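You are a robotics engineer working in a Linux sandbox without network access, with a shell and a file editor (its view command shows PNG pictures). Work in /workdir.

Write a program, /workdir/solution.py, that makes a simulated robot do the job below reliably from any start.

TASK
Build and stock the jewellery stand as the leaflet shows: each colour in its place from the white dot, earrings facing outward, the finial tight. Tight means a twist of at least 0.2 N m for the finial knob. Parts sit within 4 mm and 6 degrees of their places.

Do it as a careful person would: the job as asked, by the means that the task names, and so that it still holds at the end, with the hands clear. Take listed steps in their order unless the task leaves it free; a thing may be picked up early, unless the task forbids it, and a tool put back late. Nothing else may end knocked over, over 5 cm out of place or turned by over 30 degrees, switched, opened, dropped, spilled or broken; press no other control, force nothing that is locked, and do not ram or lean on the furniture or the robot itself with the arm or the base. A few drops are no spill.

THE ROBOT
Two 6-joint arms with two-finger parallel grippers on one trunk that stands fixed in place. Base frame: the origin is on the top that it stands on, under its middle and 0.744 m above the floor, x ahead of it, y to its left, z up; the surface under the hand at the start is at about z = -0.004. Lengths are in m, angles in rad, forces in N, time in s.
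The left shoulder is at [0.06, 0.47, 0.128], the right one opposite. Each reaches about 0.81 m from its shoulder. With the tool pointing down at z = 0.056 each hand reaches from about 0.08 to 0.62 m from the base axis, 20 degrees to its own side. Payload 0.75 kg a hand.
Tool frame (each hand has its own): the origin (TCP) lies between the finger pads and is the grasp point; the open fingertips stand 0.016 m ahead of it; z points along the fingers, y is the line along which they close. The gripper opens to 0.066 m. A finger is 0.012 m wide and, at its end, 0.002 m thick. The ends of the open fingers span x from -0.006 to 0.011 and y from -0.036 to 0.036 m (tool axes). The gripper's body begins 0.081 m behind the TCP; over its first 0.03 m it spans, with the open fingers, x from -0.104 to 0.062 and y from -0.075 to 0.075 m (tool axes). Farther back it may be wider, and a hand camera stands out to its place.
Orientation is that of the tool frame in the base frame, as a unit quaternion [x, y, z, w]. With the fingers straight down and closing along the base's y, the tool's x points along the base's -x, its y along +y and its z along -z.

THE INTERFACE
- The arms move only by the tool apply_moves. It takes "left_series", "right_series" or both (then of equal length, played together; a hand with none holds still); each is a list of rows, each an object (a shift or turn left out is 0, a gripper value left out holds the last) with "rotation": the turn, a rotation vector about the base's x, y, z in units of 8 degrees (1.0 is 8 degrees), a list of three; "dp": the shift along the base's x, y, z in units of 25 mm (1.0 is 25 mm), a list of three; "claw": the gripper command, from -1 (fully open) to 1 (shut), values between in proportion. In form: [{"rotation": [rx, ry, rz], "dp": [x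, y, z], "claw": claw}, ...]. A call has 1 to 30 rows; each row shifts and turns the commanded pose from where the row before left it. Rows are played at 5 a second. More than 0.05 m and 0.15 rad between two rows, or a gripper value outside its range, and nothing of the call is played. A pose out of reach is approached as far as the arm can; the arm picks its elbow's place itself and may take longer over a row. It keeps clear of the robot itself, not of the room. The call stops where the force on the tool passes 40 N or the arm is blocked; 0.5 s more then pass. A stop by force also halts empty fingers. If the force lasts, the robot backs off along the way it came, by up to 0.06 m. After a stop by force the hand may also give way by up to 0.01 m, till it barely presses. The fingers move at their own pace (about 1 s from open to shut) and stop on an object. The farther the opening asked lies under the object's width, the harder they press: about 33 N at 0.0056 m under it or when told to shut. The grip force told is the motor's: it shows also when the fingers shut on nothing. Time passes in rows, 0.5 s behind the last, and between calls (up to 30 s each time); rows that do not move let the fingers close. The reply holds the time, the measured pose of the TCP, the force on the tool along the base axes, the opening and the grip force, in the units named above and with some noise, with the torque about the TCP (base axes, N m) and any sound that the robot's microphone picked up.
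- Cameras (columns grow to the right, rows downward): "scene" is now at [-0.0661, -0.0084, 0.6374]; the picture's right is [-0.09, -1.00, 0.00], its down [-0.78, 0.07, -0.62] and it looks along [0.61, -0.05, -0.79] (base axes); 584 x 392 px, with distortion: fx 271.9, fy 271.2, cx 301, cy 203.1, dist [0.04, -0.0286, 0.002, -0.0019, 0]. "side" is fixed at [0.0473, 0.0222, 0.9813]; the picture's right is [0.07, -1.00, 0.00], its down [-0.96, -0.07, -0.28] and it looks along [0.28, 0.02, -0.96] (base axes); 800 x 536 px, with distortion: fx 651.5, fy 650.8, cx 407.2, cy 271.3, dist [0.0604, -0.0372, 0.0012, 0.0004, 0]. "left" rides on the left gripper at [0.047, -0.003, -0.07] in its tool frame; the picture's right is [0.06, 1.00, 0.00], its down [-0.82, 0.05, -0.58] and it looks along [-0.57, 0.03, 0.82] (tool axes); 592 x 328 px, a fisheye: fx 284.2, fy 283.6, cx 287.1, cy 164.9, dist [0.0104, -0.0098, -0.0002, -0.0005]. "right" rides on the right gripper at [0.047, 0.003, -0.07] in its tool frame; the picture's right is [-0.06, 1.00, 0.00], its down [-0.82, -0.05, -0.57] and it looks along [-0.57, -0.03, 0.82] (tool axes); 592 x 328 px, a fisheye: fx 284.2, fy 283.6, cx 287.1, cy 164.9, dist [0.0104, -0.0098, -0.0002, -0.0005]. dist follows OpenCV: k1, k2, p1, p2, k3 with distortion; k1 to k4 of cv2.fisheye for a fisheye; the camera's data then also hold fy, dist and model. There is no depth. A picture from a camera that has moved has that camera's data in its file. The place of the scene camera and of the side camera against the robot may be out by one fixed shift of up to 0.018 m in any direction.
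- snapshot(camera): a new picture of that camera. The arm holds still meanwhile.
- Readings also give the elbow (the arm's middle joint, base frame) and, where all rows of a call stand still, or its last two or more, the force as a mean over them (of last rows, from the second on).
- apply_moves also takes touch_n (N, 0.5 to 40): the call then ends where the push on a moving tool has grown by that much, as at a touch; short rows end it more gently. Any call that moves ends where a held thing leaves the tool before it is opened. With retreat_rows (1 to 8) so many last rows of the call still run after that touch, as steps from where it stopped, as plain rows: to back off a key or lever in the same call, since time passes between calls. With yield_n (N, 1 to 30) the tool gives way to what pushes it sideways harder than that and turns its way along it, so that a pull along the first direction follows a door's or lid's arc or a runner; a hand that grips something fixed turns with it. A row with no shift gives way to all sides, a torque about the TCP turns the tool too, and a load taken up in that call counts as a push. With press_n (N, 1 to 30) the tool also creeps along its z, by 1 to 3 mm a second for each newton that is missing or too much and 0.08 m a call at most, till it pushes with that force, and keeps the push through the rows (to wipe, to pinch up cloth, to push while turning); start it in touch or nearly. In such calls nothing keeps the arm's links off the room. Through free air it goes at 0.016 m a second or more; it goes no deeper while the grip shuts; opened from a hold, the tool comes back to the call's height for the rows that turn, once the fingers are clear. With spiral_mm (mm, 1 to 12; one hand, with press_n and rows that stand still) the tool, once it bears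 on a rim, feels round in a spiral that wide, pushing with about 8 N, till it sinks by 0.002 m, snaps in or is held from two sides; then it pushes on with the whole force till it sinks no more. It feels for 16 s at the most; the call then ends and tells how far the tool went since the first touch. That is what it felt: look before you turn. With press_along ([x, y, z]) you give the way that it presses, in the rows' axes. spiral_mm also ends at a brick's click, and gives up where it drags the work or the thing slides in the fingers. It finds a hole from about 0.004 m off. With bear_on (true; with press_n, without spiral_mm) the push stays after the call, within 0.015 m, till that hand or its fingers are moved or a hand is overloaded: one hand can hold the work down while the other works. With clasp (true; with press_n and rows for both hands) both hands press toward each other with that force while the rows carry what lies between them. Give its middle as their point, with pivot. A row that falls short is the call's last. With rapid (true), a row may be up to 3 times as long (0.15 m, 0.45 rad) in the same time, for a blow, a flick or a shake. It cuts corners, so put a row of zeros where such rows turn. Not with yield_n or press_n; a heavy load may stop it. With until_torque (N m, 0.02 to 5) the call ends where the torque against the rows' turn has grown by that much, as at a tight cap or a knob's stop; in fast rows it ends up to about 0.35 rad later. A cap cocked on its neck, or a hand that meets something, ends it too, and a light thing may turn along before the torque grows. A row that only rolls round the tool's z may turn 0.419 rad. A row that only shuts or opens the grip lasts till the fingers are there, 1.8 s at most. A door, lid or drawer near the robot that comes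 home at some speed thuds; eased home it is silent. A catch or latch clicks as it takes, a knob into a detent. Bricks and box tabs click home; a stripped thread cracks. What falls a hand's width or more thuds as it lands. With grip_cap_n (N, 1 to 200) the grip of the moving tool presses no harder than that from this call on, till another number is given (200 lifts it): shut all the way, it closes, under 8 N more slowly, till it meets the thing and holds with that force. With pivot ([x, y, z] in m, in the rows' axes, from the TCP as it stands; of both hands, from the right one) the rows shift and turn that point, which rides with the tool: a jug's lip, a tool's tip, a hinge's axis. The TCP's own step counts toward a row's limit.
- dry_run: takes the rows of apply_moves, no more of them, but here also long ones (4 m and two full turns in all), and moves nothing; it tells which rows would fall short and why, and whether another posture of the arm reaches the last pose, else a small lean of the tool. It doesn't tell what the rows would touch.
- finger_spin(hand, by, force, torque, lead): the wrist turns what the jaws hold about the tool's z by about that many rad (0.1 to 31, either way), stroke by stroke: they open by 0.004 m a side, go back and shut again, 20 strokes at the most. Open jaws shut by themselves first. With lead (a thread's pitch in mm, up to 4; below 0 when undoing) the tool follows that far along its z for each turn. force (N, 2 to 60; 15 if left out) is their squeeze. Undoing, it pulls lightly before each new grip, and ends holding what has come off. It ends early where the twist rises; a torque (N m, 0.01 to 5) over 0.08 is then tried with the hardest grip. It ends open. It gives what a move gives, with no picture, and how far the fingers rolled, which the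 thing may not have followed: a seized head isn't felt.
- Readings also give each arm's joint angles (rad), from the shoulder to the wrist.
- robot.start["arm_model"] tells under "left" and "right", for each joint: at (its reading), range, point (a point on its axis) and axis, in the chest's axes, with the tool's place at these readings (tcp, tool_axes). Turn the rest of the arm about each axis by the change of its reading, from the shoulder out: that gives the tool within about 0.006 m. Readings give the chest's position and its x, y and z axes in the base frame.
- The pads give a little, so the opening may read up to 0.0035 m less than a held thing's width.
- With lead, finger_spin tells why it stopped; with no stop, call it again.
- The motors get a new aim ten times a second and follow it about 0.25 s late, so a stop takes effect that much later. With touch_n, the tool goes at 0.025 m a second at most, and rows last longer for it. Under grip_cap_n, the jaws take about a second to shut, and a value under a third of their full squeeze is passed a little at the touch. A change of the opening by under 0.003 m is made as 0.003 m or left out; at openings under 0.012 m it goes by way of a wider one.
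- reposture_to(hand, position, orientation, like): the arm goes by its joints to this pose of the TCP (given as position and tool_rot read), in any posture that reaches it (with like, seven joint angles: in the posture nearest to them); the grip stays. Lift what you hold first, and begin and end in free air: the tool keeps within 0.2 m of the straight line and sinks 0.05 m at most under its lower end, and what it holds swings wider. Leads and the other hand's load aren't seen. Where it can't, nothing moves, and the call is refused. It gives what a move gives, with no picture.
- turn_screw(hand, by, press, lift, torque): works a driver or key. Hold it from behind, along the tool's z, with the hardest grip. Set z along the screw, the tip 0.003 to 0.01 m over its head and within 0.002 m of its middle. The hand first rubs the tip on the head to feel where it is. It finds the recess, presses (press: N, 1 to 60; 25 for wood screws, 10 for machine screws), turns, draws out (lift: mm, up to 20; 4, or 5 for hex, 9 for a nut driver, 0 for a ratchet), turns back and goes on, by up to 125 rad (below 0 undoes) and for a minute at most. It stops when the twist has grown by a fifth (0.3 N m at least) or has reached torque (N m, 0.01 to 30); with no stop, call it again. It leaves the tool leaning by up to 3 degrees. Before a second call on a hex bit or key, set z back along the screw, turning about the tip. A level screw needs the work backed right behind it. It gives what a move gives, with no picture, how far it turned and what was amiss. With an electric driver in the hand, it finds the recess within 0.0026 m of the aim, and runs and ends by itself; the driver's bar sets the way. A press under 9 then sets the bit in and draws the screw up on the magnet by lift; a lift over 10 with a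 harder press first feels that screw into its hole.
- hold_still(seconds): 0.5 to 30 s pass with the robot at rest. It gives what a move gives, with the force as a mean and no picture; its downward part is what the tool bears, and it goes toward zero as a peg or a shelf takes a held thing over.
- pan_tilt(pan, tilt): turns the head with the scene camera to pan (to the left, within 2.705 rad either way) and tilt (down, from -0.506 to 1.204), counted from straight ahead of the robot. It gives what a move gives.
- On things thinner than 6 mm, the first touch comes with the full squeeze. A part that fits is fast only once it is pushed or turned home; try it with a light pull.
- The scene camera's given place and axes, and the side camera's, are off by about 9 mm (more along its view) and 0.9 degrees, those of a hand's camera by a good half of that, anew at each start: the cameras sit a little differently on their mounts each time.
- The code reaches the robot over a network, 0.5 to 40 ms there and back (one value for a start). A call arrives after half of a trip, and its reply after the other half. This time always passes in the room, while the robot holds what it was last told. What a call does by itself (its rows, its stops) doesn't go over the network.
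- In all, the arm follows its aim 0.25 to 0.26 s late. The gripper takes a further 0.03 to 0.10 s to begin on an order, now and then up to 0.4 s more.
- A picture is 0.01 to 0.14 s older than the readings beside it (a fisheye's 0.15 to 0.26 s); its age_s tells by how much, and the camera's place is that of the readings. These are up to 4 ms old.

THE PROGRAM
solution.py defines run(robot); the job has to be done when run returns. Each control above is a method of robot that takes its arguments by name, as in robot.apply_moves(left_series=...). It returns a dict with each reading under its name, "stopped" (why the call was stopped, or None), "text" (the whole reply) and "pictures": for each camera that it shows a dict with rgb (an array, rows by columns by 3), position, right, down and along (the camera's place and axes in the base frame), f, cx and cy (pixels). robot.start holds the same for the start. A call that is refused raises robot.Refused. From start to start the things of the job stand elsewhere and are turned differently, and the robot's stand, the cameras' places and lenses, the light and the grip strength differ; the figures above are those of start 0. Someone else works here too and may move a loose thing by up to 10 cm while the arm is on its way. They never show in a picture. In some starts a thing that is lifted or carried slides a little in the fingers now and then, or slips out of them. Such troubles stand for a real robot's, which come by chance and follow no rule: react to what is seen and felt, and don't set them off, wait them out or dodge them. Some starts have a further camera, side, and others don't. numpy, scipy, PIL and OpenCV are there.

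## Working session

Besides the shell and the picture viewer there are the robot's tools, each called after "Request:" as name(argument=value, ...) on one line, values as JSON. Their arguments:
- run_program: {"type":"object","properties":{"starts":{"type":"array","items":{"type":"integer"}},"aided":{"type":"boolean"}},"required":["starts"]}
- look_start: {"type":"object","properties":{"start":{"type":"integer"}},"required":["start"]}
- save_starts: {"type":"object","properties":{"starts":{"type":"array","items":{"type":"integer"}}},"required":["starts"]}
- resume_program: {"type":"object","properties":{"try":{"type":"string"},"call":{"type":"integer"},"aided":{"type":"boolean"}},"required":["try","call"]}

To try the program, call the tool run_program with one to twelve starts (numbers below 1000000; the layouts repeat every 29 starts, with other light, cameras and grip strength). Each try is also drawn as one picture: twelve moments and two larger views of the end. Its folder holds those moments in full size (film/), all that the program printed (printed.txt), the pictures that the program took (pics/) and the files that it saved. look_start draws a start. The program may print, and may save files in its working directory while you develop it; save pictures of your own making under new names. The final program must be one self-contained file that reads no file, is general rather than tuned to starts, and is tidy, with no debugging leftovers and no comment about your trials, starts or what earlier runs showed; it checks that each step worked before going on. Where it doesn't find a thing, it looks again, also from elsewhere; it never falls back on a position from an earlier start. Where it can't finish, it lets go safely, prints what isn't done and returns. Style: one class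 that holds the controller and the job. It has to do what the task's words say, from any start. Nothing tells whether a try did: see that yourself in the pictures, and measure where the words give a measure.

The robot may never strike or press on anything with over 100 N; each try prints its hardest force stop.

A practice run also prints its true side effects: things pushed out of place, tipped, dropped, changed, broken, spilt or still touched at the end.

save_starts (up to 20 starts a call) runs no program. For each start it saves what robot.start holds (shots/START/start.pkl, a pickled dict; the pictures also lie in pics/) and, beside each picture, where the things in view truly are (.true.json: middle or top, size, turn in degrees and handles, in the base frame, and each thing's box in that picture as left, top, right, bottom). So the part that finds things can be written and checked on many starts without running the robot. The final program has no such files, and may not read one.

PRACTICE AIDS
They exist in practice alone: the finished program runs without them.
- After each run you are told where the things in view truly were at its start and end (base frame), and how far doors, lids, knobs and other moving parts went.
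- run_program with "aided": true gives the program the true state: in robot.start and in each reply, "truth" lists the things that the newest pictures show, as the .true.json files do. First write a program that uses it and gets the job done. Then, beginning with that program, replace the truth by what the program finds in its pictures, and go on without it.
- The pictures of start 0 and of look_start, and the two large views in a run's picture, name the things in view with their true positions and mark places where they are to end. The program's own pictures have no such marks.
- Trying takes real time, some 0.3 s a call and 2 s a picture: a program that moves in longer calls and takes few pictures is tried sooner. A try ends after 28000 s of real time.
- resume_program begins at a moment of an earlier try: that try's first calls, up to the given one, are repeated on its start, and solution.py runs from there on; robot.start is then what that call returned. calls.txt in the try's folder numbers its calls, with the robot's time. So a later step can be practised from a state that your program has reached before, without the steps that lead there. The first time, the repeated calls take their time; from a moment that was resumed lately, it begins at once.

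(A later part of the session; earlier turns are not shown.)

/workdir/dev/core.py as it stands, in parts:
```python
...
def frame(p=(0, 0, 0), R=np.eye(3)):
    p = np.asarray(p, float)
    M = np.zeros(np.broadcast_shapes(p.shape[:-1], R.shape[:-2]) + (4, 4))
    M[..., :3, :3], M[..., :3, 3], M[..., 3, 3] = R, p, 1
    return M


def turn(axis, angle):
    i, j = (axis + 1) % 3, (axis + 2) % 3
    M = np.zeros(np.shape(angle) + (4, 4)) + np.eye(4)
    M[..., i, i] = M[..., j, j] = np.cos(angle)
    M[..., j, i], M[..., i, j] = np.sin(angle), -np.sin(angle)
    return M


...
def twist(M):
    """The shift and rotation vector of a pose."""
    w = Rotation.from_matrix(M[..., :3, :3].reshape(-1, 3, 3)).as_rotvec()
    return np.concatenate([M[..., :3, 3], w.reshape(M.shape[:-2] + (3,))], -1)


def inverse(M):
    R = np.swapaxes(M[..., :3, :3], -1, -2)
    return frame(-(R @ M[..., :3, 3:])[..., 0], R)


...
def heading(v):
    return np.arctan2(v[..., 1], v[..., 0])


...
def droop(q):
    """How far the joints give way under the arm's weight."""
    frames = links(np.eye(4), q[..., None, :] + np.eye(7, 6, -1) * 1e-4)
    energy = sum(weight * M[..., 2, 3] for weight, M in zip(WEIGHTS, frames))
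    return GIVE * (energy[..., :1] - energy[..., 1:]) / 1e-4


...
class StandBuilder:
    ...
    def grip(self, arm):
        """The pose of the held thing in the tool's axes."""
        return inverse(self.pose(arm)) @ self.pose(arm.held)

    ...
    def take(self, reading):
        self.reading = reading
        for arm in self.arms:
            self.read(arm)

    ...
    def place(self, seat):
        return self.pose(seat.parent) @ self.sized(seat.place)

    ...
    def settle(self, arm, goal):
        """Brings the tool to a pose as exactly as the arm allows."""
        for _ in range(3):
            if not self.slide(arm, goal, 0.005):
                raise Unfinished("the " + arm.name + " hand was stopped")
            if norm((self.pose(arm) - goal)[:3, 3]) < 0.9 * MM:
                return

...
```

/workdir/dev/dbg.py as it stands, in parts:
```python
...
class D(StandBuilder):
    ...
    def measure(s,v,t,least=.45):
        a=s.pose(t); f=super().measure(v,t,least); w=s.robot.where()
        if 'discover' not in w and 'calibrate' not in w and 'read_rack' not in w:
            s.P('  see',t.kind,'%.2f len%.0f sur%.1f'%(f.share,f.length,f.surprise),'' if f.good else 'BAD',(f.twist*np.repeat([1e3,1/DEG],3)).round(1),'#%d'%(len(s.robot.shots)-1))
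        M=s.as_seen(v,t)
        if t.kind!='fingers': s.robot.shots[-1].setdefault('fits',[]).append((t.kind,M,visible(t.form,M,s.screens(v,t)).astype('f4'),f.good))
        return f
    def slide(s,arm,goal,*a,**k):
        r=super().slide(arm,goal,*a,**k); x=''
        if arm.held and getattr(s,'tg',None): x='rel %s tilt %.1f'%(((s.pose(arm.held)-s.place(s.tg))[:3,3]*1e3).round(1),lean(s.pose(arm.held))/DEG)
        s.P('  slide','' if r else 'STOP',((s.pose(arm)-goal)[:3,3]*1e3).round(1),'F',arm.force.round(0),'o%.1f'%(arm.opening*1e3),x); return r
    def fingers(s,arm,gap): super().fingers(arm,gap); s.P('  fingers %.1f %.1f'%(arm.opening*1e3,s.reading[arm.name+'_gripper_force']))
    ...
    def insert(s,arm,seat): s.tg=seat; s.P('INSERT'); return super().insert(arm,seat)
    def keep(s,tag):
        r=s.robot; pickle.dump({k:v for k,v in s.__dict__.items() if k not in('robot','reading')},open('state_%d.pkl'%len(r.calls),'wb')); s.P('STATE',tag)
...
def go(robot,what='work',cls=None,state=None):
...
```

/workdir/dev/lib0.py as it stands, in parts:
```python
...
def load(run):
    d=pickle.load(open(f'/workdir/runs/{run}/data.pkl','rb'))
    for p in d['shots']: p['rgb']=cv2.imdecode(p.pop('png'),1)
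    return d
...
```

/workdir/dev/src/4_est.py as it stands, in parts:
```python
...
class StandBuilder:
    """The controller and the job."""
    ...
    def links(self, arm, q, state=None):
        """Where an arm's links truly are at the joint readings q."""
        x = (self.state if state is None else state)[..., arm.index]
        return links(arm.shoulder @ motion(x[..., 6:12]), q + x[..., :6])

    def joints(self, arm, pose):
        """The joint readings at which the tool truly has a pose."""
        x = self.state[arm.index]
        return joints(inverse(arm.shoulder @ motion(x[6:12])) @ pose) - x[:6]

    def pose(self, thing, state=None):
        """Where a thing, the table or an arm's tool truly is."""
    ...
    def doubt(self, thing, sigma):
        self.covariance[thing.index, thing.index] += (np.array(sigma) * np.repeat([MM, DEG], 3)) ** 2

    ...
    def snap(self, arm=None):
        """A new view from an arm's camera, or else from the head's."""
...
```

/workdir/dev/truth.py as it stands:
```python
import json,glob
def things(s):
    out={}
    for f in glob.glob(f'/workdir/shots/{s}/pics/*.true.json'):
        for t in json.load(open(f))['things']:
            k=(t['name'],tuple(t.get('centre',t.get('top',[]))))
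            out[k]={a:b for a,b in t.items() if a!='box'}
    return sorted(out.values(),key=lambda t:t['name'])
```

```bash
cd /workdir/dev; cat src/7_hands.py dbg.py sol_dev.py rec.py rp.py sm.py sh.py util.py build.sh ed.py
```

```text
    # Choosing how to hold a part.

    def place(self, seat):
        return self.pose(seat.parent) @ self.sized(seat.place)

    def width(self, thing):
        return HOLDS[thing.kind][1] * MM * self.scale

    def rise(self, thing, seat):
        """How far the hand must go up to have the part, or else the open fingers, clear."""
        return max(seat.depth if seat else 0, thing.form.height - HOLDS[thing.kind][0] * MM) + 0.018

    def holds(self, thing):
        """Tool poses in a part's axes, by the way of closing and by tilt."""
        height, _, steps = HOLDS[thing.kind]
        return frame(UP * height * MM * self.scale) @ approaches(np.arange(-100, 101, 10))[::steps] @ frame(-PAD)

    def effort(self, arm, thing, tools, rise):
        """How awkward it is to come straight down to each of these tool poses; infinite where it cannot be done."""
        q = np.array([self.joints(arm, frame(UP * up) @ tools) for up in (0, rise / 2, rise)])
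        spare, cost = slack(q).min(0), np.full(tools.shape[:-2], np.inf)
        able = (spare > 0.01) & (abs(q[2] - q[0]).max(-1) < 0.9) & (abs(tools[..., 2, 1]) < 0.12)
        room = self.room(arm, q[:, able], self.width(thing) + CLEAR, [thing], floor=-0.007).min(0)
        tilt = np.arccos(-tools[able][:, 2, 2].clip(-1, 1))
        cost[able] = np.where(room > 0.004, 0.08 / spare[able] + 0.012 / room + 2 * tilt ** 2, np.inf)
        return cost

    def efforts(self, thing, pose, seat):
        """The efforts for a part at a pose, by arm, by its twin poses, by the way of closing and by tilt."""
        holds = self.holds(thing)
        costs = np.array([self.effort(arm, thing, pose @ holds, self.rise(thing, seat)) for arm in self.arms])
        return costs.reshape(2, thing.form.folds, -1, holds.shape[1])

    def halts(self, thing):
        """Free seats, or spots on the table, where a part can be set down and taken anew."""
        pose, seats = self.pose(thing), []
        for kind, _, parent, place, depth in (part for step in STEPS for part in step):
            if kind == thing.kind and kind in ("card", "cone"):
                seat = Record(parent=self.the(parent), place=place, depth=depth)
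                if all(norm((self.pose(t) - self.place(seat))[:3, 3]) > 0.01 for t in self.every(kind) if t is not thing):
                    seats += [seat, Record(parent=seat.parent, place=place @ turn(2, np.pi), depth=depth)]
        if thing.kind not in ("card", "cone") or lean(pose) > 1:
            spots = self.rng.permutation(self.cells[norm((self.cells - [0.32, 0, 0]) * [1, 0.55, 1]) < 0.2])
            for other in self.things:
                if other is not thing:
                    points = carry(inverse(self.pose(other)) @ self.pose(self.table), spots * self.scale) / self.scale
                    spots = spots[distance(other.form.solids, points) > thing.form.radius + 0.04]
            rest = frame(-self.middle(thing) * [1, 1, 0]) @ inverse(self.pose(self.table)) @ pose
            rest[:3, 3] /= self.scale
            seats += [Record(parent=self.table, place=frame(spot) @ turn(2, 2.4 * k) @ rest, depth=0)
                      for k, spot in enumerate(spots[:30])]
        return seats

    def plan(self, thing, seat):
        """The arm and hold with which to take a part, and where to: its seat, or a halt on the way there."""
        def leg(a, b):
            return a + b.min(1, keepdims=True)

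        here, there = self.efforts(thing, self.pose(thing), thing.seat), self.efforts(thing, self.place(seat), seat)
        options = [(leg(here, there), seat)]
        for halt in self.halts(thing) if options[0][0].min() > 6 else ():
            between = self.efforts(thing, self.place(halt), halt)
            options.append((leg(here, between) + leg(between, there).min(), halt))
        costs, target = min(options, key=lambda option: option[0].min())
        if costs.min() == np.inf:
            raise Unfinished("neither hand can bring it there")
        side, hold = divmod(costs.argmin(), costs[0].size)
        return self.arms[side], self.holds(thing).reshape(-1, 4, 4)[hold], target

    # Taking and fitting a part.

    def fingers(self, arm, gap):
        self.play(arm, [arm.command], gap)

    def holding(self, arm):
        return self.width(arm.held) / 3 < arm.opening < self.width(arm.held) + 0.003

    def settle(self, arm, goal):
        """Brings the tool to a pose as exactly as the arm allows."""
        for _ in range(3):
            if not self.slide(arm, goal, 0.005):
                raise Unfinished("the " + arm.name + " hand was stopped")
            if norm((self.pose(arm) - goal)[:3, 3]) < 0.9 * MM:
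                return

    def pick(self, arm, thing, hold):
        rise = self.rise(thing, thing.seat)
        self.travel(arm, self.joints(arm, frame(UP * rise) @ self.pose(thing) @ hold), self.width(thing) + CLEAR)
        for height in (rise / 2, 0):
            if not self.measure(self.snap(arm), thing).good:
                self.slide(arm, frame(UP * rise) @ self.pose(thing) @ hold)
                raise Unfinished("it is not where it was seen")
            self.settle(arm, frame(UP * height) @ self.pose(thing) @ hold)
        self.measure(self.snap(arm), thing)
        self.fingers(arm, 0)
        pad = self.pose(arm) @ frame(PAD)
        astray = twist(inverse(pad) @ self.pose(thing) @ hold @ frame(PAD)) * [1, 0, 1, 0.5, 1, HOLDS[thing.kind][2] == 1]
        self.attach(thing, arm, pad @ motion(astray) @ inverse(hold @ frame(PAD)), [0.5, 0.4, 0.5, 1, 1.5, 0.7], pad)
        arm.held, thing.seat = thing, None
        if not self.holding(arm):
            raise Unfinished("the fingers missed it")
        self.slide(arm, frame(UP * rise) @ self.pose(arm), 0.004, free=False)

    def aim(self, arm, seat):
        """Measures the held part and its seat in one picture."""
        if not self.holding(arm):
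            raise Unfinished("it slipped from the fingers")
        view = self.snap(arm)
        if seat.parent is not self.table:
            self.measure(view, seat.parent)
        self.doubt(arm.held, [0.5, 0.1, 0.5, 0.5, 1.5, 0.3])
        self.measure(view, arm.held)

    def insert(self, arm, seat):
        """Brings the held part over its seat and feels for the opening with light pecks."""
        def tool(height):
            return frame(UP * height) @ self.place(seat) @ twin @ inverse(self.grip(arm))

        def left():
            return (self.pose(thing) - self.place(seat))[2, 3]

        thing, rise, depth = arm.held, self.rise(arm.held, seat), seat.depth * self.scale
        twins = turn(2, np.arange(thing.form.folds) * 2 * np.pi / thing.form.folds)
        tools, arm.held = self.place(seat) @ twins @ inverse(self.grip(arm)), None
        twin, arm.held = twins[self.effort(arm, thing, tools, rise).argmin()], thing
        self.travel(arm, self.joints(arm, tool(rise)))
        self.aim(arm, seat)
        self.settle(arm, tool(depth + 0.005))
        for k, peck in enumerate(PECKS):
            if k % 4 == 0:
                self.aim(arm, seat)
            self.settle(arm, frame(peck) @ tool(depth + 0.003))
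            self.slide(arm, frame(peck) @ tool(depth - 0.006), 0.002, free=False)
            if left() < depth - 0.003 or not depth:
                break
            self.slide(arm, frame(UP * 0.004) @ self.pose(arm), free=False)
        else:
            raise Unfinished("it does not go in")
        home = goal = frame(-UP * left()) @ self.pose(arm)
        for press in (0.002, 0.005, 0.009, 0.014, 0.02):
            self.slide(arm, frame(-UP * press) @ goal, 0.003, free=False)
            if left() < 0.0012:
                break
            goal = goal @ motion(0.7 * twist(inverse(frame(-UP * left()) @ self.pose(arm)) @ home))
        self.let_go(arm, seat, rise)

    def let_go(self, arm, seat, rise):
        thing = arm.held
        self.slide(arm, self.pose(arm), free=False)
        self.fingers(arm, self.width(thing) + CLEAR)
        self.attach(thing, seat.parent, self.place(seat), [0.4, 0.4, 1, 1, 1, 1])
        arm.held, thing.seat = None, seat if seat.depth else None
        self.slide(arm, frame(UP * rise) @ self.pose(arm), 0.006)
        self.measure(self.snap(arm), thing)

    def fit_part(self, kind, colour, parent, place, depth):
        seat = Record(parent=self.the(parent), place=place, depth=depth)
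        for _ in range(4):
            thing = self.find(kind, colour)
            arm, hold, target = self.plan(thing, seat)
            self.pick(arm, thing, hold)
            self.insert(arm, target)
            if target is seat:
                thing.fitted = True
                return

    def work(self):
        self.prepare()
        for step in STEPS:
            for part in step:
                self.fit_part(*part)
from rec import *
class D(StandBuilder):
    def P(s,*a): s.robot.log.append('%d t%.0f '%(len(s.robot.calls),s.reading['time'])+' '.join(str(x) for x in a))
    def measure(s,v,t,least=.45):
        a=s.pose(t); f=super().measure(v,t,least); w=s.robot.where()
        if 'discover' not in w and 'calibrate' not in w and 'read_rack' not in w:
            s.P('  see',t.kind,'%.2f len%.0f sur%.1f'%(f.share,f.length,f.surprise),'' if f.good else 'BAD',(f.twist*np.repeat([1e3,1/DEG],3)).round(1),'#%d'%(len(s.robot.shots)-1))
        M=s.as_seen(v,t)
        if t.kind!='fingers': s.robot.shots[-1].setdefault('fits',[]).append((t.kind,M,visible(t.form,M,s.screens(v,t)).astype('f4'),f.good))
        return f
    def slide(s,arm,goal,*a,**k):
        r=super().slide(arm,goal,*a,**k); x=''
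        if arm.held and getattr(s,'tg',None): x='rel %s tilt %.1f'%(((s.pose(arm.held)-s.place(s.tg))[:3,3]*1e3).round(1),lean(s.pose(arm.held))/DEG)
        s.P('  slide','' if r else 'STOP',((s.pose(arm)-goal)[:3,3]*1e3).round(1),'F',arm.force.round(0),'o%.1f'%(arm.opening*1e3),x); return r
    def fingers(s,arm,gap): super().fingers(arm,gap); s.P('  fingers %.1f %.1f'%(arm.opening*1e3,s.reading[arm.name+'_gripper_force']))
    def pick(s,arm,t,h): s.tg=None; s.P('PICK',t.kind,t.colour,arm.name,'tilt %.0f'%(np.arcsin(h[2,0])/DEG)); return super().pick(arm,t,h)
    def insert(s,arm,seat): s.tg=seat; s.P('INSERT'); return super().insert(arm,seat)
    def keep(s,tag):
        r=s.robot; pickle.dump({k:v for k,v in s.__dict__.items() if k not in('robot','reading')},open('state_%d.pkl'%len(r.calls),'wb')); s.P('STATE',tag)
    def fit_part(s,*a): s.keep(a[:2]); return super().fit_part(*a)
def go(robot,what='work',cls=None,state=None):
    r=Rec(robot); cls=cls or D
    if state: b=cls.__new__(cls); b.__dict__.update(pickle.load(open('/workdir/runs/'+state,'rb'))); b.robot=r; b.reading=robot.start if 'time' in robot.start else robot.hold_still(seconds=.5)
    else: b=cls(r)
    try: getattr(b,what)()
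    except Exception as e: b.P(traceback.format_exc()); print(repr(e),[f.name for f in traceback.extract_tb(e.__traceback__)][-4:])
    print('fitted',sum(t.fitted for t in b.things),'cpu %.0f'%time.process_time())
    open('log.txt','w').write('\n'.join(r.log)); b.robot=None
    r.save(things=[(t.kind,t.colour,b.pose(t),t.evidence) for t in b.things],scale=b.scale)
import os; os.environ['OPENBLAS_NUM_THREADS']='1'
import sys; sys.path.insert(0,'/workdir/dev')
from dbg import go
def run(robot): go(robot)
from util import *
import time,traceback
class Rec:
    """records readings and pictures"""
    def __init__(s,r): s.r=r; s.start=r.start; s.Refused=r.Refused; s.last=s.slim(r.start); s.shots=[]; s.log=[]; s.calls=[]; s.tag=''; s.truth=r.start.get('truth')
    def slim(s,d): return {k:v for k,v in d.items() if k not in('pictures','truth')}
    def where(s): return '/'.join(f.name for f in traceback.extract_stack() if f.filename.endswith('core.py'))
    def snapshot(s,camera):
        r=s.r.snapshot(camera=camera); p=dict(r['pictures'][camera],cam=camera,tag=s.where(),read=s.last,truth=r.get('truth'),call=len(s.calls)); s.truth=r.get('truth')
        p['png']=cv2.imencode('.png',p.pop('rgb'))[1]; s.shots.append(p); s.calls.append(('snapshot',camera,len(s.shots)-1,p['tag'])); return r
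    def __getattr__(s,n):
        def f(**k):
            r=getattr(s.r,n)(**k); s.last=s.slim(r); s.calls.append((n,k,s.last,s.where())); return r
        return f
    def save(s,**k): pickle.dump(dict(start=s.slim(s.start),shots=s.shots,log=s.log,calls=s.calls,**k),open('data.pkl','wb'))
"""exact replay of a recorded run (same code -> same calls); hooks may watch"""
from d5 import *
class Done(Exception): pass
class Again:
    Refused=ValueError
    def __init__(s,d): s.d=d; s.start=d['start']; s.k=0
    def nxt(s,n):
        if s.k>=len(s.d['calls']): raise Done()
        c=s.d['calls'][s.k]; s.k+=1
        if c[0]!=n: raise Done('diverged at %d'%s.k)
        return c
    def snapshot(s,camera):
        s.p=s.d['shots'][s.nxt('snapshot')[2]]; return dict(pictures={camera:s.p},truth=s.p['truth'])
    def __getattr__(s,n): return lambda **k: s.nxt(n)[2]
def again(run,n,cls=StandBuilder,what='prepare'):
    d=loadrun(glob.glob('/workdir/runs/%s_start%d/data.pkl'%(run,n))[0]); b=cls(Again(d)); b.dbg=[]
    try: getattr(b,what)()
    except (Done,Unfinished) as e: print('end:',repr(e))
    return b
def pic(b,v,ts,size=400,crop=True,pad=14): return draw(v,[(b.as_seen(v,t),visible(t.form,b.as_seen(v,t),b.screens(v,t))) for t in ts],size,crop,pad)
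import re,sys,glob
for f in sorted(glob.glob('/workdir/runs/%s*/log.txt'%sys.argv[1])):
    print('==',f.split('/')[3]); t=open(f).read()
    for blk in t.split('PICK')[1:]:
        l=blk.split('\n'); ins=blk.split('INSERT')[-1]; F=[float(x) for x in re.findall(r'(-?\d+)\.\] o',ins)] or [0]
        print(l[0].replace(' None','').replace('tilt ',''),'o'+''.join(re.findall(r'fingers (\S+)',blk)[:1]),'sl',ins.count('slide'),'F%.0f'%max(F),' '.join('%s%s/%s'%x for x in re.findall(r'see (\w\w)\w* 0.(\d\d) \S+ sur(\d+)',blk))[:90])
    if 'Traceback' in t: print(t.strip().split('\n')[-1])
"""sh.py run start shots... : pictures with fits (suffix f = full frame)"""
from d5 import *
d=pickle.load(open(glob.glob('/workdir/runs/%s_start%s*/data.pkl'%(sys.argv[1],sys.argv[2]))[0],'rb')); ims=[]
for a in sys.argv[3:]:
    p=d['shots'][int(a.strip('fl'))]; p['rgb']=cv2.imdecode(p['png'],1); v=make_view(p); v.rgb=p['rgb']; F=[(f[1],f[2]) for f in p.get('fits',[])]
    if a[-1]=='l': F=F[-1:]
    ims.append(draw(v,F or [(np.eye(4),np.zeros((0,8)))],480 if a[-1]=='f' else 360,a[-1]!='f',25))
mont(ims,'/tmp/v/b.png',min(len(ims),3 if any(a[-1]=='f' for a in sys.argv[3:]) else 4))
import pickle,core
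from core import *
from lib0 import mont,plot,load
np.set_printoptions(precision=2,suppress=True,linewidth=200)
def tpose(t):
    return frame([t['centre'][0],t['centre'][1],t['foot_top_z'][0]])@turn(2,t['yaw']*DEG)
def kind(t): return t['name'].split()[-1]
def rel(b,v,t):
    M=inverse(b.eye(v))@b.pose(t); M[:3,3]/=b.scale; return M
def draw(v,items,size=400,crop=True,pad=14):
    U=[];N=[]
    for M,E in items:
        p,n,_=trace(v,M,E[E[:,7]>0]); ok=sample(v.free,p)==255; U.append(p[ok]); N.append(n[ok])
    A=np.vstack(U); H,W=v.free.shape; a=np.array([0,0]); c=np.array([W,H])
    if crop and len(A): a=np.maximum(A.min(0)-pad,0).astype(int); c=np.minimum(A.max(0)+pad,c).astype(int)
    s=size/max(c-a); im=v.rgb if hasattr(v,'rgb') else v.colour.astype(np.uint8)
    im=im.copy(); im[cv2.morphologyEx(v.free,cv2.MORPH_GRADIENT,np.ones((2,2)))>0]=(255,0,255)
    im=cv2.resize(im[a[1]:c[1],a[0]:c[0]],None,fx=s,fy=s,interpolation=cv2.INTER_CUBIC)
    for P,Nn,col in zip(U,N,[(0,255,255),(0,255,0),(80,80,255),(255,255,255)]*9):
        for u,k in zip((P-a+.5)*s-.5,Nn):
            t=np.array([k[1],-k[0]])*min(1.5,.5*s); cv2.line(im,tuple(((u-t)*16).astype(int)),tuple(((u+t)*16).astype(int)),col,1,cv2.LINE_AA,4)
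    return np.ascontiguousarray(im[::-1,::-1] if v.fisheye else im)
class Replay:
    def __init__(s,d): s.start=d['start']
    def snapshot(s,camera): return dict(pictures={camera:s.p})
def replay_view(b,p):
    b.robot.p=p; b.reading=p['read']; arm=[a for a in b.arms if a.name==p['cam']]
    for a in b.arms: b.read(a)
    v=b.snap(*arm); v.rgb=p['rgb']; return v
LINK_MASS = np.array([0, 0.79, 0.32, 0.41, 0.115, 0.6])
LINK_CENTRE = np.array([[0, 0, 0], [0, 0, 208], [0, 0, 105], [0, 0, -48], [0, 0, 45], [-22, 0, -100]]) * MM
GIVE = np.array([0, 0.04, 0.15, 0.5, 0.35, 0]) * DEG
def weight_torque(shoulder, q):
    F = np.array(links(shoulder, q))
    centres = carry(F, LINK_CENTRE[:, None])[:, 0]
    return np.array([F[j, :3, AXES[j]] @ np.cross(LINK_MASS[j:] @ (centres[j:] - F[j, :3, 3]), -9.81 * UP)
                     for j in range(6)])
AXES=[2,1,1,2,1,2]
#!/bin/bash
cd /workdir/dev; python - <<'P'
import glob
out=''
for f in sorted(glob.glob('src/*.py')):
    t=open(f).read().strip('\n')+'\n'
    out+=('' if not out else '\n' if t.startswith('    ') else '\n\n')+t
open('core.py','w').write(out)
P
def sub(f,a,b,n=1):
    import glob
    f=glob.glob('/workdir/dev/src/'+f+'_*')[0]
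    t=open(f).read(); assert a in t,(f,a); open(f,'w').write(t.replace(a,b) if n==0 else t.replace(a,b,n))
```

```bash
cd /workdir/dev; cat f1.py f4.py d5.py; ls ../runs/018_start17; tail -3 ../runs/018_start17/calls.txt | cut -c1-200
```

```text
from d5 import *
def series(d,name):
    b=StandBuilder(Replay(d)); a=[x for x in b.arms if x.name==name][0]; M=links(a.shoulder,a.command)[-1]; out=[]
    for c in d['calls']:
        if c[0]!='apply_moves' or name+'_series' not in c[1]: continue
        q0=a.q; P=[]
        for r in c[1][name+'_series']:
            M=frame(M[:3,3]+np.array(r['dp'])*.025,Rotation.from_rotvec(np.array(r['rotation'])*8*DEG).as_matrix()@M[:3,:3]); P.append(M)
        b.take(c[2]); out.append((np.array(P),q0,a.q,c[3],c[2]))
        if c[2]['stopped'] or 'out of reach' in c[2]['text']: break
    return a,out
if __name__=='__main__':
  from scipy.optimize import least_squares
  for f in sorted(glob.glob('/workdir/runs/01[45]_*/data.pkl')):
    d=pickle.load(open(f,'rb'))
    for name in('left','right'):
        a,S=series(d,name); S=[s for s in S if 'travel' in s[3]]
        if len(S)<20: continue
        M=np.array([s[0][-1] for s in S]); Mp=np.array([s[0][max(-3,-len(s[0]))] for s in S]); Q=np.array([s[2] for s in S]); I=inverse(a.shoulder)
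        dq=joints(I@M)-joints(I@Mp); G=droop(Q); lag=np.clip(dq/.002,-1,1)
        def res(x): return ((joints(I@frame(M[:,:3,3]+x[:3],M[:,:3,:3]@motion(x[:6])[:3,:3]))-Q+G*x[6:12]-lag*x[12:18])*1e3)
        r=least_squares(lambda x:np.r_[res(x).ravel(),x[6:12]-1],np.r_[np.zeros(6),np.ones(6),FRICTION_LAG],loss='soft_l1')
        print(f.split('/')[3][4:],name[0],len(S),'off',(r.x[:3]*1e3).round(1),'g',r.x[7:11].round(2),'fr',(r.x[12:]*1e3).round(1),'sd',res(r.x).std(0).round(1))
from f1 import *
from scipy.optimize import least_squares
d=pickle.load(open('/workdir/runs/017_start17/data.pkl','rb'))
for name in('left','right'):
    a,S=series(d,name); S=[s for s in S if 'fingers' not in s[3]][1:]; I=inverse(a.shoulder)
    free=np.array([('travel' in s[3] or 'settle' in s[3]) for s in S]); tr=np.array(['travel' in s[3] for s in S])
    M=np.array([s[0][-1] for s in S]); Q=np.array([s[2] for s in S]); Q0=np.array([s[1] for s in S]); G=droop(Q)
    dq=np.array([joints(I@s[0][-1])-joints(I@s[0][-6]) if len(s[0])>7 else s[2]-s[1] for s in S]); lag=np.sign(dq); W=(abs(dq)>.004)*free[:,None]
    def res(x): return ((joints(I@frame(M[:,:3,3]+x[:3],M[:,:3,:3]@motion(x[:6])[:3,:3]))-Q+G*x[6:12]-lag*np.where(tr[:,None],x[12:18],x[18:24]))*1e3)
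    r=least_squares(lambda x:np.r_[(res(x)*W).ravel(),x[6:12]-1],np.r_[np.zeros(6),np.ones(6),FRICTION_LAG,FRICTION_LAG],loss='soft_l1'); R=res(r.x)
    print(name[0],len(S),'off',(r.x[:6]*1e3).round(1),'g',r.x[7:11].round(2),'fr travel',(r.x[12:18]*1e3).round(1),'slide',(r.x[18:]*1e3).round(1))
    for m in (tr,~tr): print('  sd',np.sqrt((R**2*W)[m].sum(0)/W[m].sum(0)).round(1))
    if name=='left':
        k=np.where(free)[0]; E=np.array([(links(a.shoulder,q+e/1e3)[-1]-links(a.shoulder,q)[-1])[:3,3]*1e3 for q,e in zip(Q[k],(R*W)[k])]); print(E[:len(E)//8*8].reshape(-1,8,3).mean(1).T.round(1))
from util import *
from truth import things
import glob,time,sys
def loadrun(f):
    d=pickle.load(open(f,'rb'))
    for p in d['shots']: p['rgb']=cv2.imdecode(p['png'],1)
    return d
class B(StandBuilder):
    def note(s,v,f): print('%s %d %d;'%(f.kind[:2],f.share*100,f.so*100),end=' '); return super().note(v,f)
if __name__=='__main__':
  ims=[]
  for f in sorted(glob.glob('/workdir/runs/01[12]*/data.pkl')):
    n=int(f.split('start')[1].split('/')[0]); d=loadrun(f); b=B(Replay(d)); t0=time.time()
    v=replay_view(b,d['shots'][0]); S=b.discover(v,LARGE); print(n,'%.1f'%(time.time()-t0))
    ims.append(draw(v,[(b.as_seen(v,t),visible(t.form,b.as_seen(v,t))) for t in S],400,False))
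  mont(ims,'/tmp/v/b.png',4)
calls.txt
data.pkl
film
film.png
log.txt
pics
printed.txt
solution.py
state_190.pkl
463 813.0 s apply_moves
464 813.0 s snapshot
465 814.1 s hold_still
```

```bash
cd /workdir/dev; cat > f5.py <<'E'
from d5 import *
d=pickle.load(open('/workdir/runs/018_start17/data.pkl','rb'))
b=StandBuilder.__new__(StandBuilder); b.__dict__.update(pickle.load(open('/workdir/runs/017_start17/state_275.pkl','rb')))
a=b.arms[1]; M=links(a.shoulder,a.command)[-1]; I=inverse(a.shoulder)
for i,c in enumerate(d['calls']):
    if c[0]!='apply_moves': continue
    q0=a.q
    for r in c[1]['right_series']:
        M=frame(M[:3,3]+np.array(r['dp'])*.025,Rotation.from_rotvec(np.array(r['rotation'])*8*DEG).as_matrix()@M[:3,:3])
    b.take(c[2]); qc=joints(I@M)
    P=links(a.shoulder,a.q+np.eye(7,6,-1)*1e-5)[-1]; J=np.c_[(P[1:,:3,3]-P[0,:3,3]),twist(P[1:]@inverse(P[0]))[:,3:]]/1e-5
    tau=J@np.r_[a.force,c[2]['right_moment']]
    if 90<=i+1<=112 or 148<=i+1<=166: print(i+1,len(c[1]['right_series']),'dq',((a.q-q0)*1e3).round(0),'lag',((qc+droop(a.q)-a.q)*1e3).round(0),'tau',tau.round(2))
print(a.q,droop(a.q)*1e3)
E
python f5.py
```

```text
90 9 dq [  64.   70. -117. -185.  134.  574.] lag [ 3. 19. -0.  4. -1.  8.] tau [-0.79 -0.55  1.19 -0.37  1.57 -0.14]
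91 4 dq [ -0.  -3.   8.  -3. -12.   0.] lag [-1.  2. -2.  7.  3. -1.] tau [ 0.17 -3.14 -2.77 -0.42 -0.97 -0.13]
92 1 dq [-0. -0.  0.  5.  0.  0.] lag [-0.  3. -2.  2.  3. -1.] tau [ 0.15 -1.28 -1.65 -0.15 -1.04  0.  ]
94 15 dq [ -182.    84.  -149.   533.   148. -1705.] lag [-3. 19. -8.  6.  4. -7.] tau [ 0.81  0.96  2.12  0.    1.78 -0.01]
95 4 dq [ -0.   0.  19.   1. -13.  -3.] lag [ -2. -14.  -9.   5.   9.  -5.] tau [-0.44 -0.45 -1.77  0.02 -1.67  0.  ]
96 5 dq [ -0.  -1. -15.   0.   9.   1.] lag [ -2. -14. -13.   4.   9.  -4.] tau [-0.38 -0.45 -1.72  0.01 -1.69  0.02]
97 1 dq [ 0. -1. -2.  0.  5. -1.] lag [ -2. -13. -11.   4.   4.  -3.] tau [ 0.1  -0.1  -0.3   0.11 -0.38 -0.01]
99 9 dq [  50. -128.  220. -141. -227.  530.] lag [ 4. -8.  1. -4.  5.  4.] tau [-0.5  -2.37 -3.28 -0.05 -1.87 -0.01]
100 9 dq [  69.  -17.   28. -206.  -38.  601.] lag [ 4. 16. -1. -2.  2.  4.] tau [-0.13 -0.8   0.69 -0.11  0.99 -0.07]
101 9 dq [  64.   65. -108. -187.  127.  579.] lag [ 4. 21. -9.  2.  5.  4.] tau [-0.73 -0.6   0.97 -0.25  1.37 -0.1 ]
102 4 dq [ -0.  -4.   8.  -3. -11.   0.] lag [ 0.  1. -5.  5.  7. -3.] tau [ 0.25 -2.59 -2.58 -0.35 -1.09 -0.08]
103 1 dq [-1. -0.  0.  8.  2.  0.] lag [ 1.  1. -5. -3.  5. -3.] tau [ 0.19 -0.51 -0.89 -0.05 -0.68 -0.01]
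105 15 dq [ -182.    87.  -160.   529.   156. -1709.] lag [-2. 17. -3.  6. -1. -4.] tau [ 0.65  1.03  2.16 -0.1   1.8  -0.03]
106 4 dq [ 0.  1. -2.  0.  0.  0.] lag [  2. -16.  17.   6. -11.   2.] tau [-0.21 -0.11 -0.7  -0.02 -0.77 -0.01]
107 4 dq [  0.  -0.  26.   1. -21.   4.] lag [  1. -16.  -5.   5.   6.  -2.] tau [-0.7  -0.71 -2.16 -0.1  -1.97 -0.01]
108 5 dq [ 1. -2. -8. -1.  8. -2.] lag [  1. -15. -16.   4.   9.  -6.] tau [-0.43  0.82 -0.05 -0.13 -0.63  0.01]
109 1 dq [-0.  0. -6.  1.  6. -2.] lag [  1. -15. -10.   4.   3.  -4.] tau [-0.06  0.26  0.14 -0.1  -0.07 -0.01]
111 9 dq [  53. -128.  219. -146. -227.  536.] lag [  1. -13.   7.   1.  -0.  -3.] tau [-0.37 -1.98 -2.87  0.13 -1.63  0.01]
112 9 dq [  67.  -26.   42. -203.  -47.  597.] lag [  4.  20. -10.  -2.   7.   3.] tau [-0.36 -0.83  0.9  -0.13  1.17 -0.02]
148 1 dq [-0. -0.  0.  6.  2.  0.] lag [-1.  4. -4.  0.  3. -1.] tau [-0.08 -0.76 -0.85 -0.13 -0.49  0.04]
150 15 dq [ -177.    84.  -152.   513.   148. -1700.] lag [ -3.  22. -10.   7.   2.  -6.] tau [ 0.75  1.1   2.23 -0.04  1.82 -0.01]
151 4 dq [  0.   0.  18.   3. -17.  -4.] lag [ -1.   1. -10.   5.   9.  -3.] tau [-0.18 -0.06 -0.51 -0.07 -0.61 -0.02]
152 4 dq [-0. -0. -1. -0.  5.  0.] lag [ -1.  -2. -29.   4.  14.   2.] tau [ 0.11  1.    0.58 -0.03  0.03  0.01]
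153 4 dq [-0.  0. -6.  0.  1.  0.] lag [ -0.   0. -26.   5.  14.   2.] tau [-0.07  1.12  0.76 -0.11  0.18 -0.02]
154 1 dq [-0.  0. -2. -0.  0.  0.] lag [  0.   0. -25.   5.  14.   2.] tau [-0.02  0.23  0.38 -0.02  0.24 -0.02]
156 9 dq [  51. -122.  208. -145. -213.  533.] lag [  1. -12.   7.   2.  -4.   1.] tau [-0.28 -1.81 -2.88  0.18 -1.79  0.02]
157 9 dq [  65.  -27.   45. -195.  -48.  593.] lag [  4.  23. -15.  -4.   7.   9.] tau [-0.29 -0.84  0.96 -0.18  1.26 -0.08]
158 9 dq [  63.   76. -126. -183.  138.  583.] lag [ 3. 17. -5. -0. -1.  3.] tau [-0.34 -0.35  0.56 -0.14  0.83 -0.08]
159 4 dq [ 0.  0.  0. -1. -2.  0.] lag [ 1.  1. -7.  0.  4. -3.] tau [ 0.21 -1.77 -1.69 -0.22 -0.61 -0.07]
160 1 dq [-0. -0.  1. -0. -0.  0.] lag [ 1.  2. -8.  0.  5. -3.] tau [ 0.01 -0.1  -0.04 -0.01  0.08  0.  ]
162 15 dq [ -181.    66.  -121.   527.   118. -1709.] lag [ -1.  26. -25.   2.  17.  -3.] tau [ 0.37  0.98  1.98 -0.12  1.58  0.02]
163 4 dq [  2.   7. -18.  -4.  15.   0.] lag [ 2. 20. -8.  1.  4.  1.] tau [ 0.11  0.47  1.28 -0.06  1.17 -0.02]
164 4 dq [ -1.   0.  19.  -0. -10.   2.] lag [ -1. -12.  -7.   4.   3.  -1.] tau [-0.31 -0.23 -1.42  0.02 -1.44  0.  ]
165 4 dq [ -0.  -0. -12.   1.  -2.  -5.] lag [  1. -12. -12.   4.  10.   0.] tau [-0.5  -0.19 -1.54 -0.03 -1.59 -0.01]
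166 1 dq [-0.  0. -0.  0.  3.  0.] lag [  1. -12. -12.   4.   7.   0.] tau [-0.35 -0.33 -1.01 -0.03 -1.04 -0.02]
[ 1.17  0.6   0.75  0.27  1.57 -0.93] [ 0.   26.47  5.95 -2.01  1.09  0.  ]
```

```bash
cd /workdir
cat > solution.py <<'E'
import os; os.environ['OPENBLAS_NUM_THREADS']='1'
import sys; sys.path.insert(0,'/workdir/dev')
from dbg import *
class X(D):
    def work(s):
        arm=s.active; th=arm.held; seat=s.tg
        a0=heading((inverse(s.place(seat))@s.pose(th))[:,0]); G=s.grip(arm)
        tool=lambda h,a: frame(UP*h)@s.place(seat)@turn(2,a0-a)@inverse(s.grip(arm))
        def rep(): s.P('M',s.reading['right_moment'],s.reading['stopped'],[l for l in s.reading['text'].split('\n') if not l.startswith(('left','right','chest','time','head'))])
        for stroke in range(12):
            for a in (30,60,90):
                h=(s.pose(th)-s.place(seat))[2,3]
                ok=s.slide(arm,tool(h-.002,a*DEG),.015,free=False,until_torque=.15); rep()
                if not ok: break
            s.slide(arm,s.pose(arm),free=False); s.fingers(arm,.04); s.doubt(s.the('base'),[.3,.3,0,0,0,2]); s.measure(s.snap(arm),s.the('sign')); s.slide(arm,tool(h,0),.02); s.settle(arm,tool(h,0)); s.fingers(arm,0); s.doubt(th,[.5]*6); s.measure(s.snap(arm),th)
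            if not ok: break
        s.keep('snug')
        y0=heading(s.pose(s.the('base'))[:,0]); P=[tool(h-.002,a*DEG) for a in range(4,90,4)]
        for p in P:
            s.slide(arm,p,.005,free=False); rep(); s.doubt(s.the('base'),[.5,.5,0,0,0,3]); s.measure(s.snap(arm),s.the('sign'))
            y=(heading(s.pose(s.the('base'))[:,0])-y0)/DEG; s.P('base %.1f'%y,'lag %.1f'%(twist(inverse(s.pose(arm))@p)[5]/DEG))
            if abs(y)>10 or abs(s.reading['right_moment'][2])>.6: break
        s.slide(arm,s.pose(arm),free=False); s.fingers(arm,.045); s.slide(arm,frame(UP*.04)@s.pose(arm))
def run(robot): go(robot,cls=X,state='018_start17/state_190.pkl')
E
```

```text
(no output)
```

Request:
resume_program(try="018_start17", call=465, aided=true)

```text
start 17: the program ran to its end; ended at 923 s after 73 calls; force stops 0; side effects: none; picture: runs/019_start17/film.png
truly, at the start (base frame, m): jewellery stand base middle [0.23, 0.054, 0.01], turned 80.0 degrees; stand post middle [0.364, 0.076, 0.092], turned -81.0 degrees; ring tier middle [0.373, 0.275, 0.027], turned 153.0 degrees; header sign middle [0.363, -0.072, 0.01], turned -96.0 degrees; ring cone middle [0.47, -0.243, 0.021], turned -62.0 degrees; resin ring middle [0.423, -0.262, 0.002], turned -88.0 degrees; ring cone middle [0.172, -0.235, 0.021], turned 95.0 degrees; resin ring middle [0.086, -0.154, 0.002], turned 92.0 degrees; ring cone middle [0.419, -0.304, 0.021], turned -107.0 degrees; resin ring middle [0.445, -0.047, 0.002], turned -97.0 degrees; ring cone middle [0.164, -0.108, 0.021], turned -120.0 degrees; resin ring middle [0.22, -0.126, 0.002], turned 72.0 degrees; drop earring card middle [0.204, 0.284, 0.031], turned -91.0 degrees; drop earring card middle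 [0.157, 0.218, 0.031], turned -91.0 degrees; drop earring card middle [0.161, 0.352, 0.031], turned -91.0 degrees; drop earring card middle [0.202, 0.216, 0.031], turned -91.0 degrees
truly, at the end (base frame, m): jewellery stand base middle [0.23, 0.054, 0.01], turned 62.0 degrees; stand post middle [0.23, 0.054, 0.097], turned -119.0 degrees; ring tier middle [0.23, 0.054, 0.129], turned -120.0 degrees; header sign middle [0.23, 0.054, 0.17], turned -120.0 degrees; ring cone middle [0.47, -0.243, 0.021], turned -62.0 degrees; resin ring middle [0.423, -0.262, 0.002], turned -88.0 degrees; ring cone middle [0.172, -0.235, 0.021], turned 95.0 degrees; resin ring middle [0.086, -0.154, 0.002], turned 92.0 degrees; ring cone middle [0.419, -0.304, 0.021], turned -107.0 degrees; resin ring middle [0.445, -0.047, 0.002], turned -97.0 degrees; ring cone middle [0.164, -0.108, 0.021], turned -120.0 degrees; resin ring middle [0.22, -0.126, 0.002], turned 72.0 degrees; drop earring card middle [0.204, 0.284, 0.031], turned -91.0 degrees; drop earring card middle [0.157, 0.218, 0.031], turned -91.0 degrees; drop earring card middle [0.161, 0.352, 0.031], turned -91.0 degrees; drop earring card middle [0.193, 0.112, 0.035], turned -148.0 degrees
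fitted 6 cpu 2
```

```bash
cd /workdir; grep -v fingers runs/019_start17/log.txt | grep -v "o40\|o39" | cut -c1-200
```

```text
1 t818   slide  [-0.6  0.3  2. ] F [3. 8. 6.] o23.8 rel [-0.6  0.4  1.2] tilt 0.3
1 t818 M [-0.17, 0.08, 0.06] None []
2 t820   slide  [1.1 0.5 2. ] F [-1. -7.  0.] o23.8 rel [1.  0.8 1.2] tilt 0.5
2 t820 M [0.07, -0.09, 0.04] None []
3 t822   slide  [ 1.2 -0.4  1.9] F [-1. -8. -0.] o23.8 rel [ 1.2 -0.2  1.1] tilt 0.5
3 t822 M [-0.01, -0.12, 0.07] None []
4 t824   slide  [ 1.1 -0.   0.1] F [1. 2. 3.] o23.8 rel [ 2.3 -0.1  1.2] tilt 0.6
6 t825   see sign 0.88 len392 sur0.4  [ 0.  -0.  -0.2  0.   0.   0.2] #0
11 t832   see finial 0.80 len312 sur0.9  [ 0.1  0.2  0.5  0.1 -0.1 -0. ] #1
12 t834   slide  [-0.7 -0.1  1.8] F [3. 8. 6.] o23.8 rel [-0.7  0.1  0.6] tilt 0.3
12 t834 M [-0.14, 0.13, 0.01] None []
13 t837   slide  [0.1 0.3 2.2] F [-2. -7. -0.] o24.1 rel [0.1 0.5 0.8] tilt 0.5
13 t837 M [0.14, -0.09, 0.08] None []
14 t839   slide  [ 0.7 -0.1  2.1] F [-1. -8. -0.] o24.1 rel [0.7 0.1 0.9] tilt 0.4
14 t839 M [0.06, -0.11, 0.09] None []
15 t840   slide  [ 0.5  0.7 -0.1] F [2. 6. 8.] o24.1 rel [1.4 0.9 0.7] tilt 0.7
17 t841   see sign 0.90 len408 sur0.6  [-0.   0.3 -0.2  0.   0.  -0.3] #2
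23 t850   see finial 0.77 len335 sur3.1  [-0.2 -0.4 -1.7 -0.   0.1 -0. ] #3
24 t852   slide  [-0.5  0.5  1.8] F [2. 5. 4.] o24.1 rel [-0.4  0.6  1.2] tilt 0.3
24 t852 M [0.06, 0.09, 0.01] None []
25 t855   slide  [0.3 0.3 2.2] F [-1. -7. -0.] o23.8 rel [0.4 0.5 1.3] tilt 0.4
25 t855 M [0.02, -0.07, 0.06] None []
26 t857   slide  [0.2 0.1 2.1] F [-2. -9. -0.] o23.8 rel [0.3 0.2 1.5] tilt 0.3
26 t857 M [0.09, -0.17, 0.04] None []
27 t858   slide  [ 0.5  0.7 -0.1] F [1. 5. 6.] o23.8 rel [0.9 1.1 1.3] tilt 0.5
29 t860   see sign 0.83 len401 sur0.2  [ 0.   0.   0.1  0.  -0.  -0. ] #4
35 t868   see finial 0.79 len334 sur1.0  [-0.2 -0.6  0.  -0.2 -0.   0. ] #5
36 t871   slide  [-0.3  0.3  2. ] F [2. 3. 4.] o23.8 rel [-0.5  0.6  0.3] tilt 0.6
36 t871 M [0.18, -0.03, 0.01] None []
37 t873   slide  [ 0.3 -0.2  2.1] F [-0. -4. -0.] o23.8 rel [0.4 0.1 0.3] tilt 0.7
37 t873 M [0.05, -0.07, 0.03] None []
38 t876   slide  [ 0.2 -1.   2.1] F [-1. -8. -0.] o23.8 rel [ 0.3 -0.6  0.4] tilt 0.9
38 t876 M [-0.02, -0.04, 0.06] None []
39 t877   slide  [ 0.5  1.6 -0.2] F [1. 7. 8.] o23.8 rel [0.9 1.2 0.1] tilt 1.3
41 t878   see sign 0.90 len393 sur0.6  [-0.2 -0.2 -0.1 -0.   0.  -0.1] #6
46 t885   see finial 0.80 len328 sur0.5  [ 0.   0.1  0.2 -0.  -0.   0. ] #7
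47 t889   slide  [-0.3 -0.6  2. ] F [3. 8. 6.] o23.8 rel [-0.3 -0.2  0.3] tilt 0.8
47 t889 M [-0.15, -0.04, 0.04] None []
48 t892   slide  [-0.3 -0.2  1.9] F [-1. -5.  0.] o23.8 rel [-0.2  0.2  0.2] tilt 0.7
48 t892 M [0.05, -0.05, 0.18] None []
49 t896   slide  [-0.9 -0.2  2.2] F [-2. -7.  0.] o23.8 rel [-0.8  0.1  0.4] tilt 0.6
49 t896 M [0.13, -0.01, 0.27] None []
50 t897   slide  [ 1.   0.9 -0.2] F [1. 5. 7.] o23.8 rel [0.4 1.1 0.1] tilt 0.9
52 t898   see sign 0.23 len399 sur3.9 BAD [ 0.5  1.4 -0.3  0.  -0.  -5.6] #8
58 t907   see finial 0.79 len319 sur1.0  [ 0.4  0.4  0.3  0.1 -0.1 -0. ] #9
59 t908   slide STOP [-3.1 -1.8  4. ] F [-4. -8. -6.] o24.1 rel [-1.1 -0.8  2.3] tilt 0.8
59 t908 M [0.14, -0.1, -0.06] stopped in row 3 (right hand): the torque grew by the amount asked; the commanded pose is now the measured one ['stopped in row 3 (right hand): the torque grew by the amo
60 t909   slide  [-0.1  0.5  5.6] F [-3. -5. -6.] o24.1 rel [-1.2  0.   7.8] tilt 1.1
62 t910   see sign 0.31 len440 sur4.5 BAD [  0.4   0.6   0.4  -0.1  -0.  -12.3] #10
68 t917   see finial 0.78 len314 sur3.4  [ 0.1  0.5  1.9  0.2 -0.1  0. ] #11
68 t917 STATE snug
69 t919   slide  [-1.1  1.9  1.8] F [5. 9. 6.] o24.1 rel [-0.9  1.9  0.1] tilt 0.4
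69 t919 M [-0.14, 0.14, 0.26] None []
70 t919   see sign 0.87 len438 sur5.0  [  0.9   1.2   0.4  -0.2   0.  -19.1] #12
70 t919 base -19.2 lag 0.6
71 t920   slide  [-0.1 -0.1  0.4] F [-3. -6. -0.] o24.1 rel [-0.   0.8  0.1] tilt 0.4
73 t923   slide  [-0.2  0.6  3.9] F [-3. -8. -3.] o44.9 rel [-0.3  1.8 46.9] tilt 0.9
```

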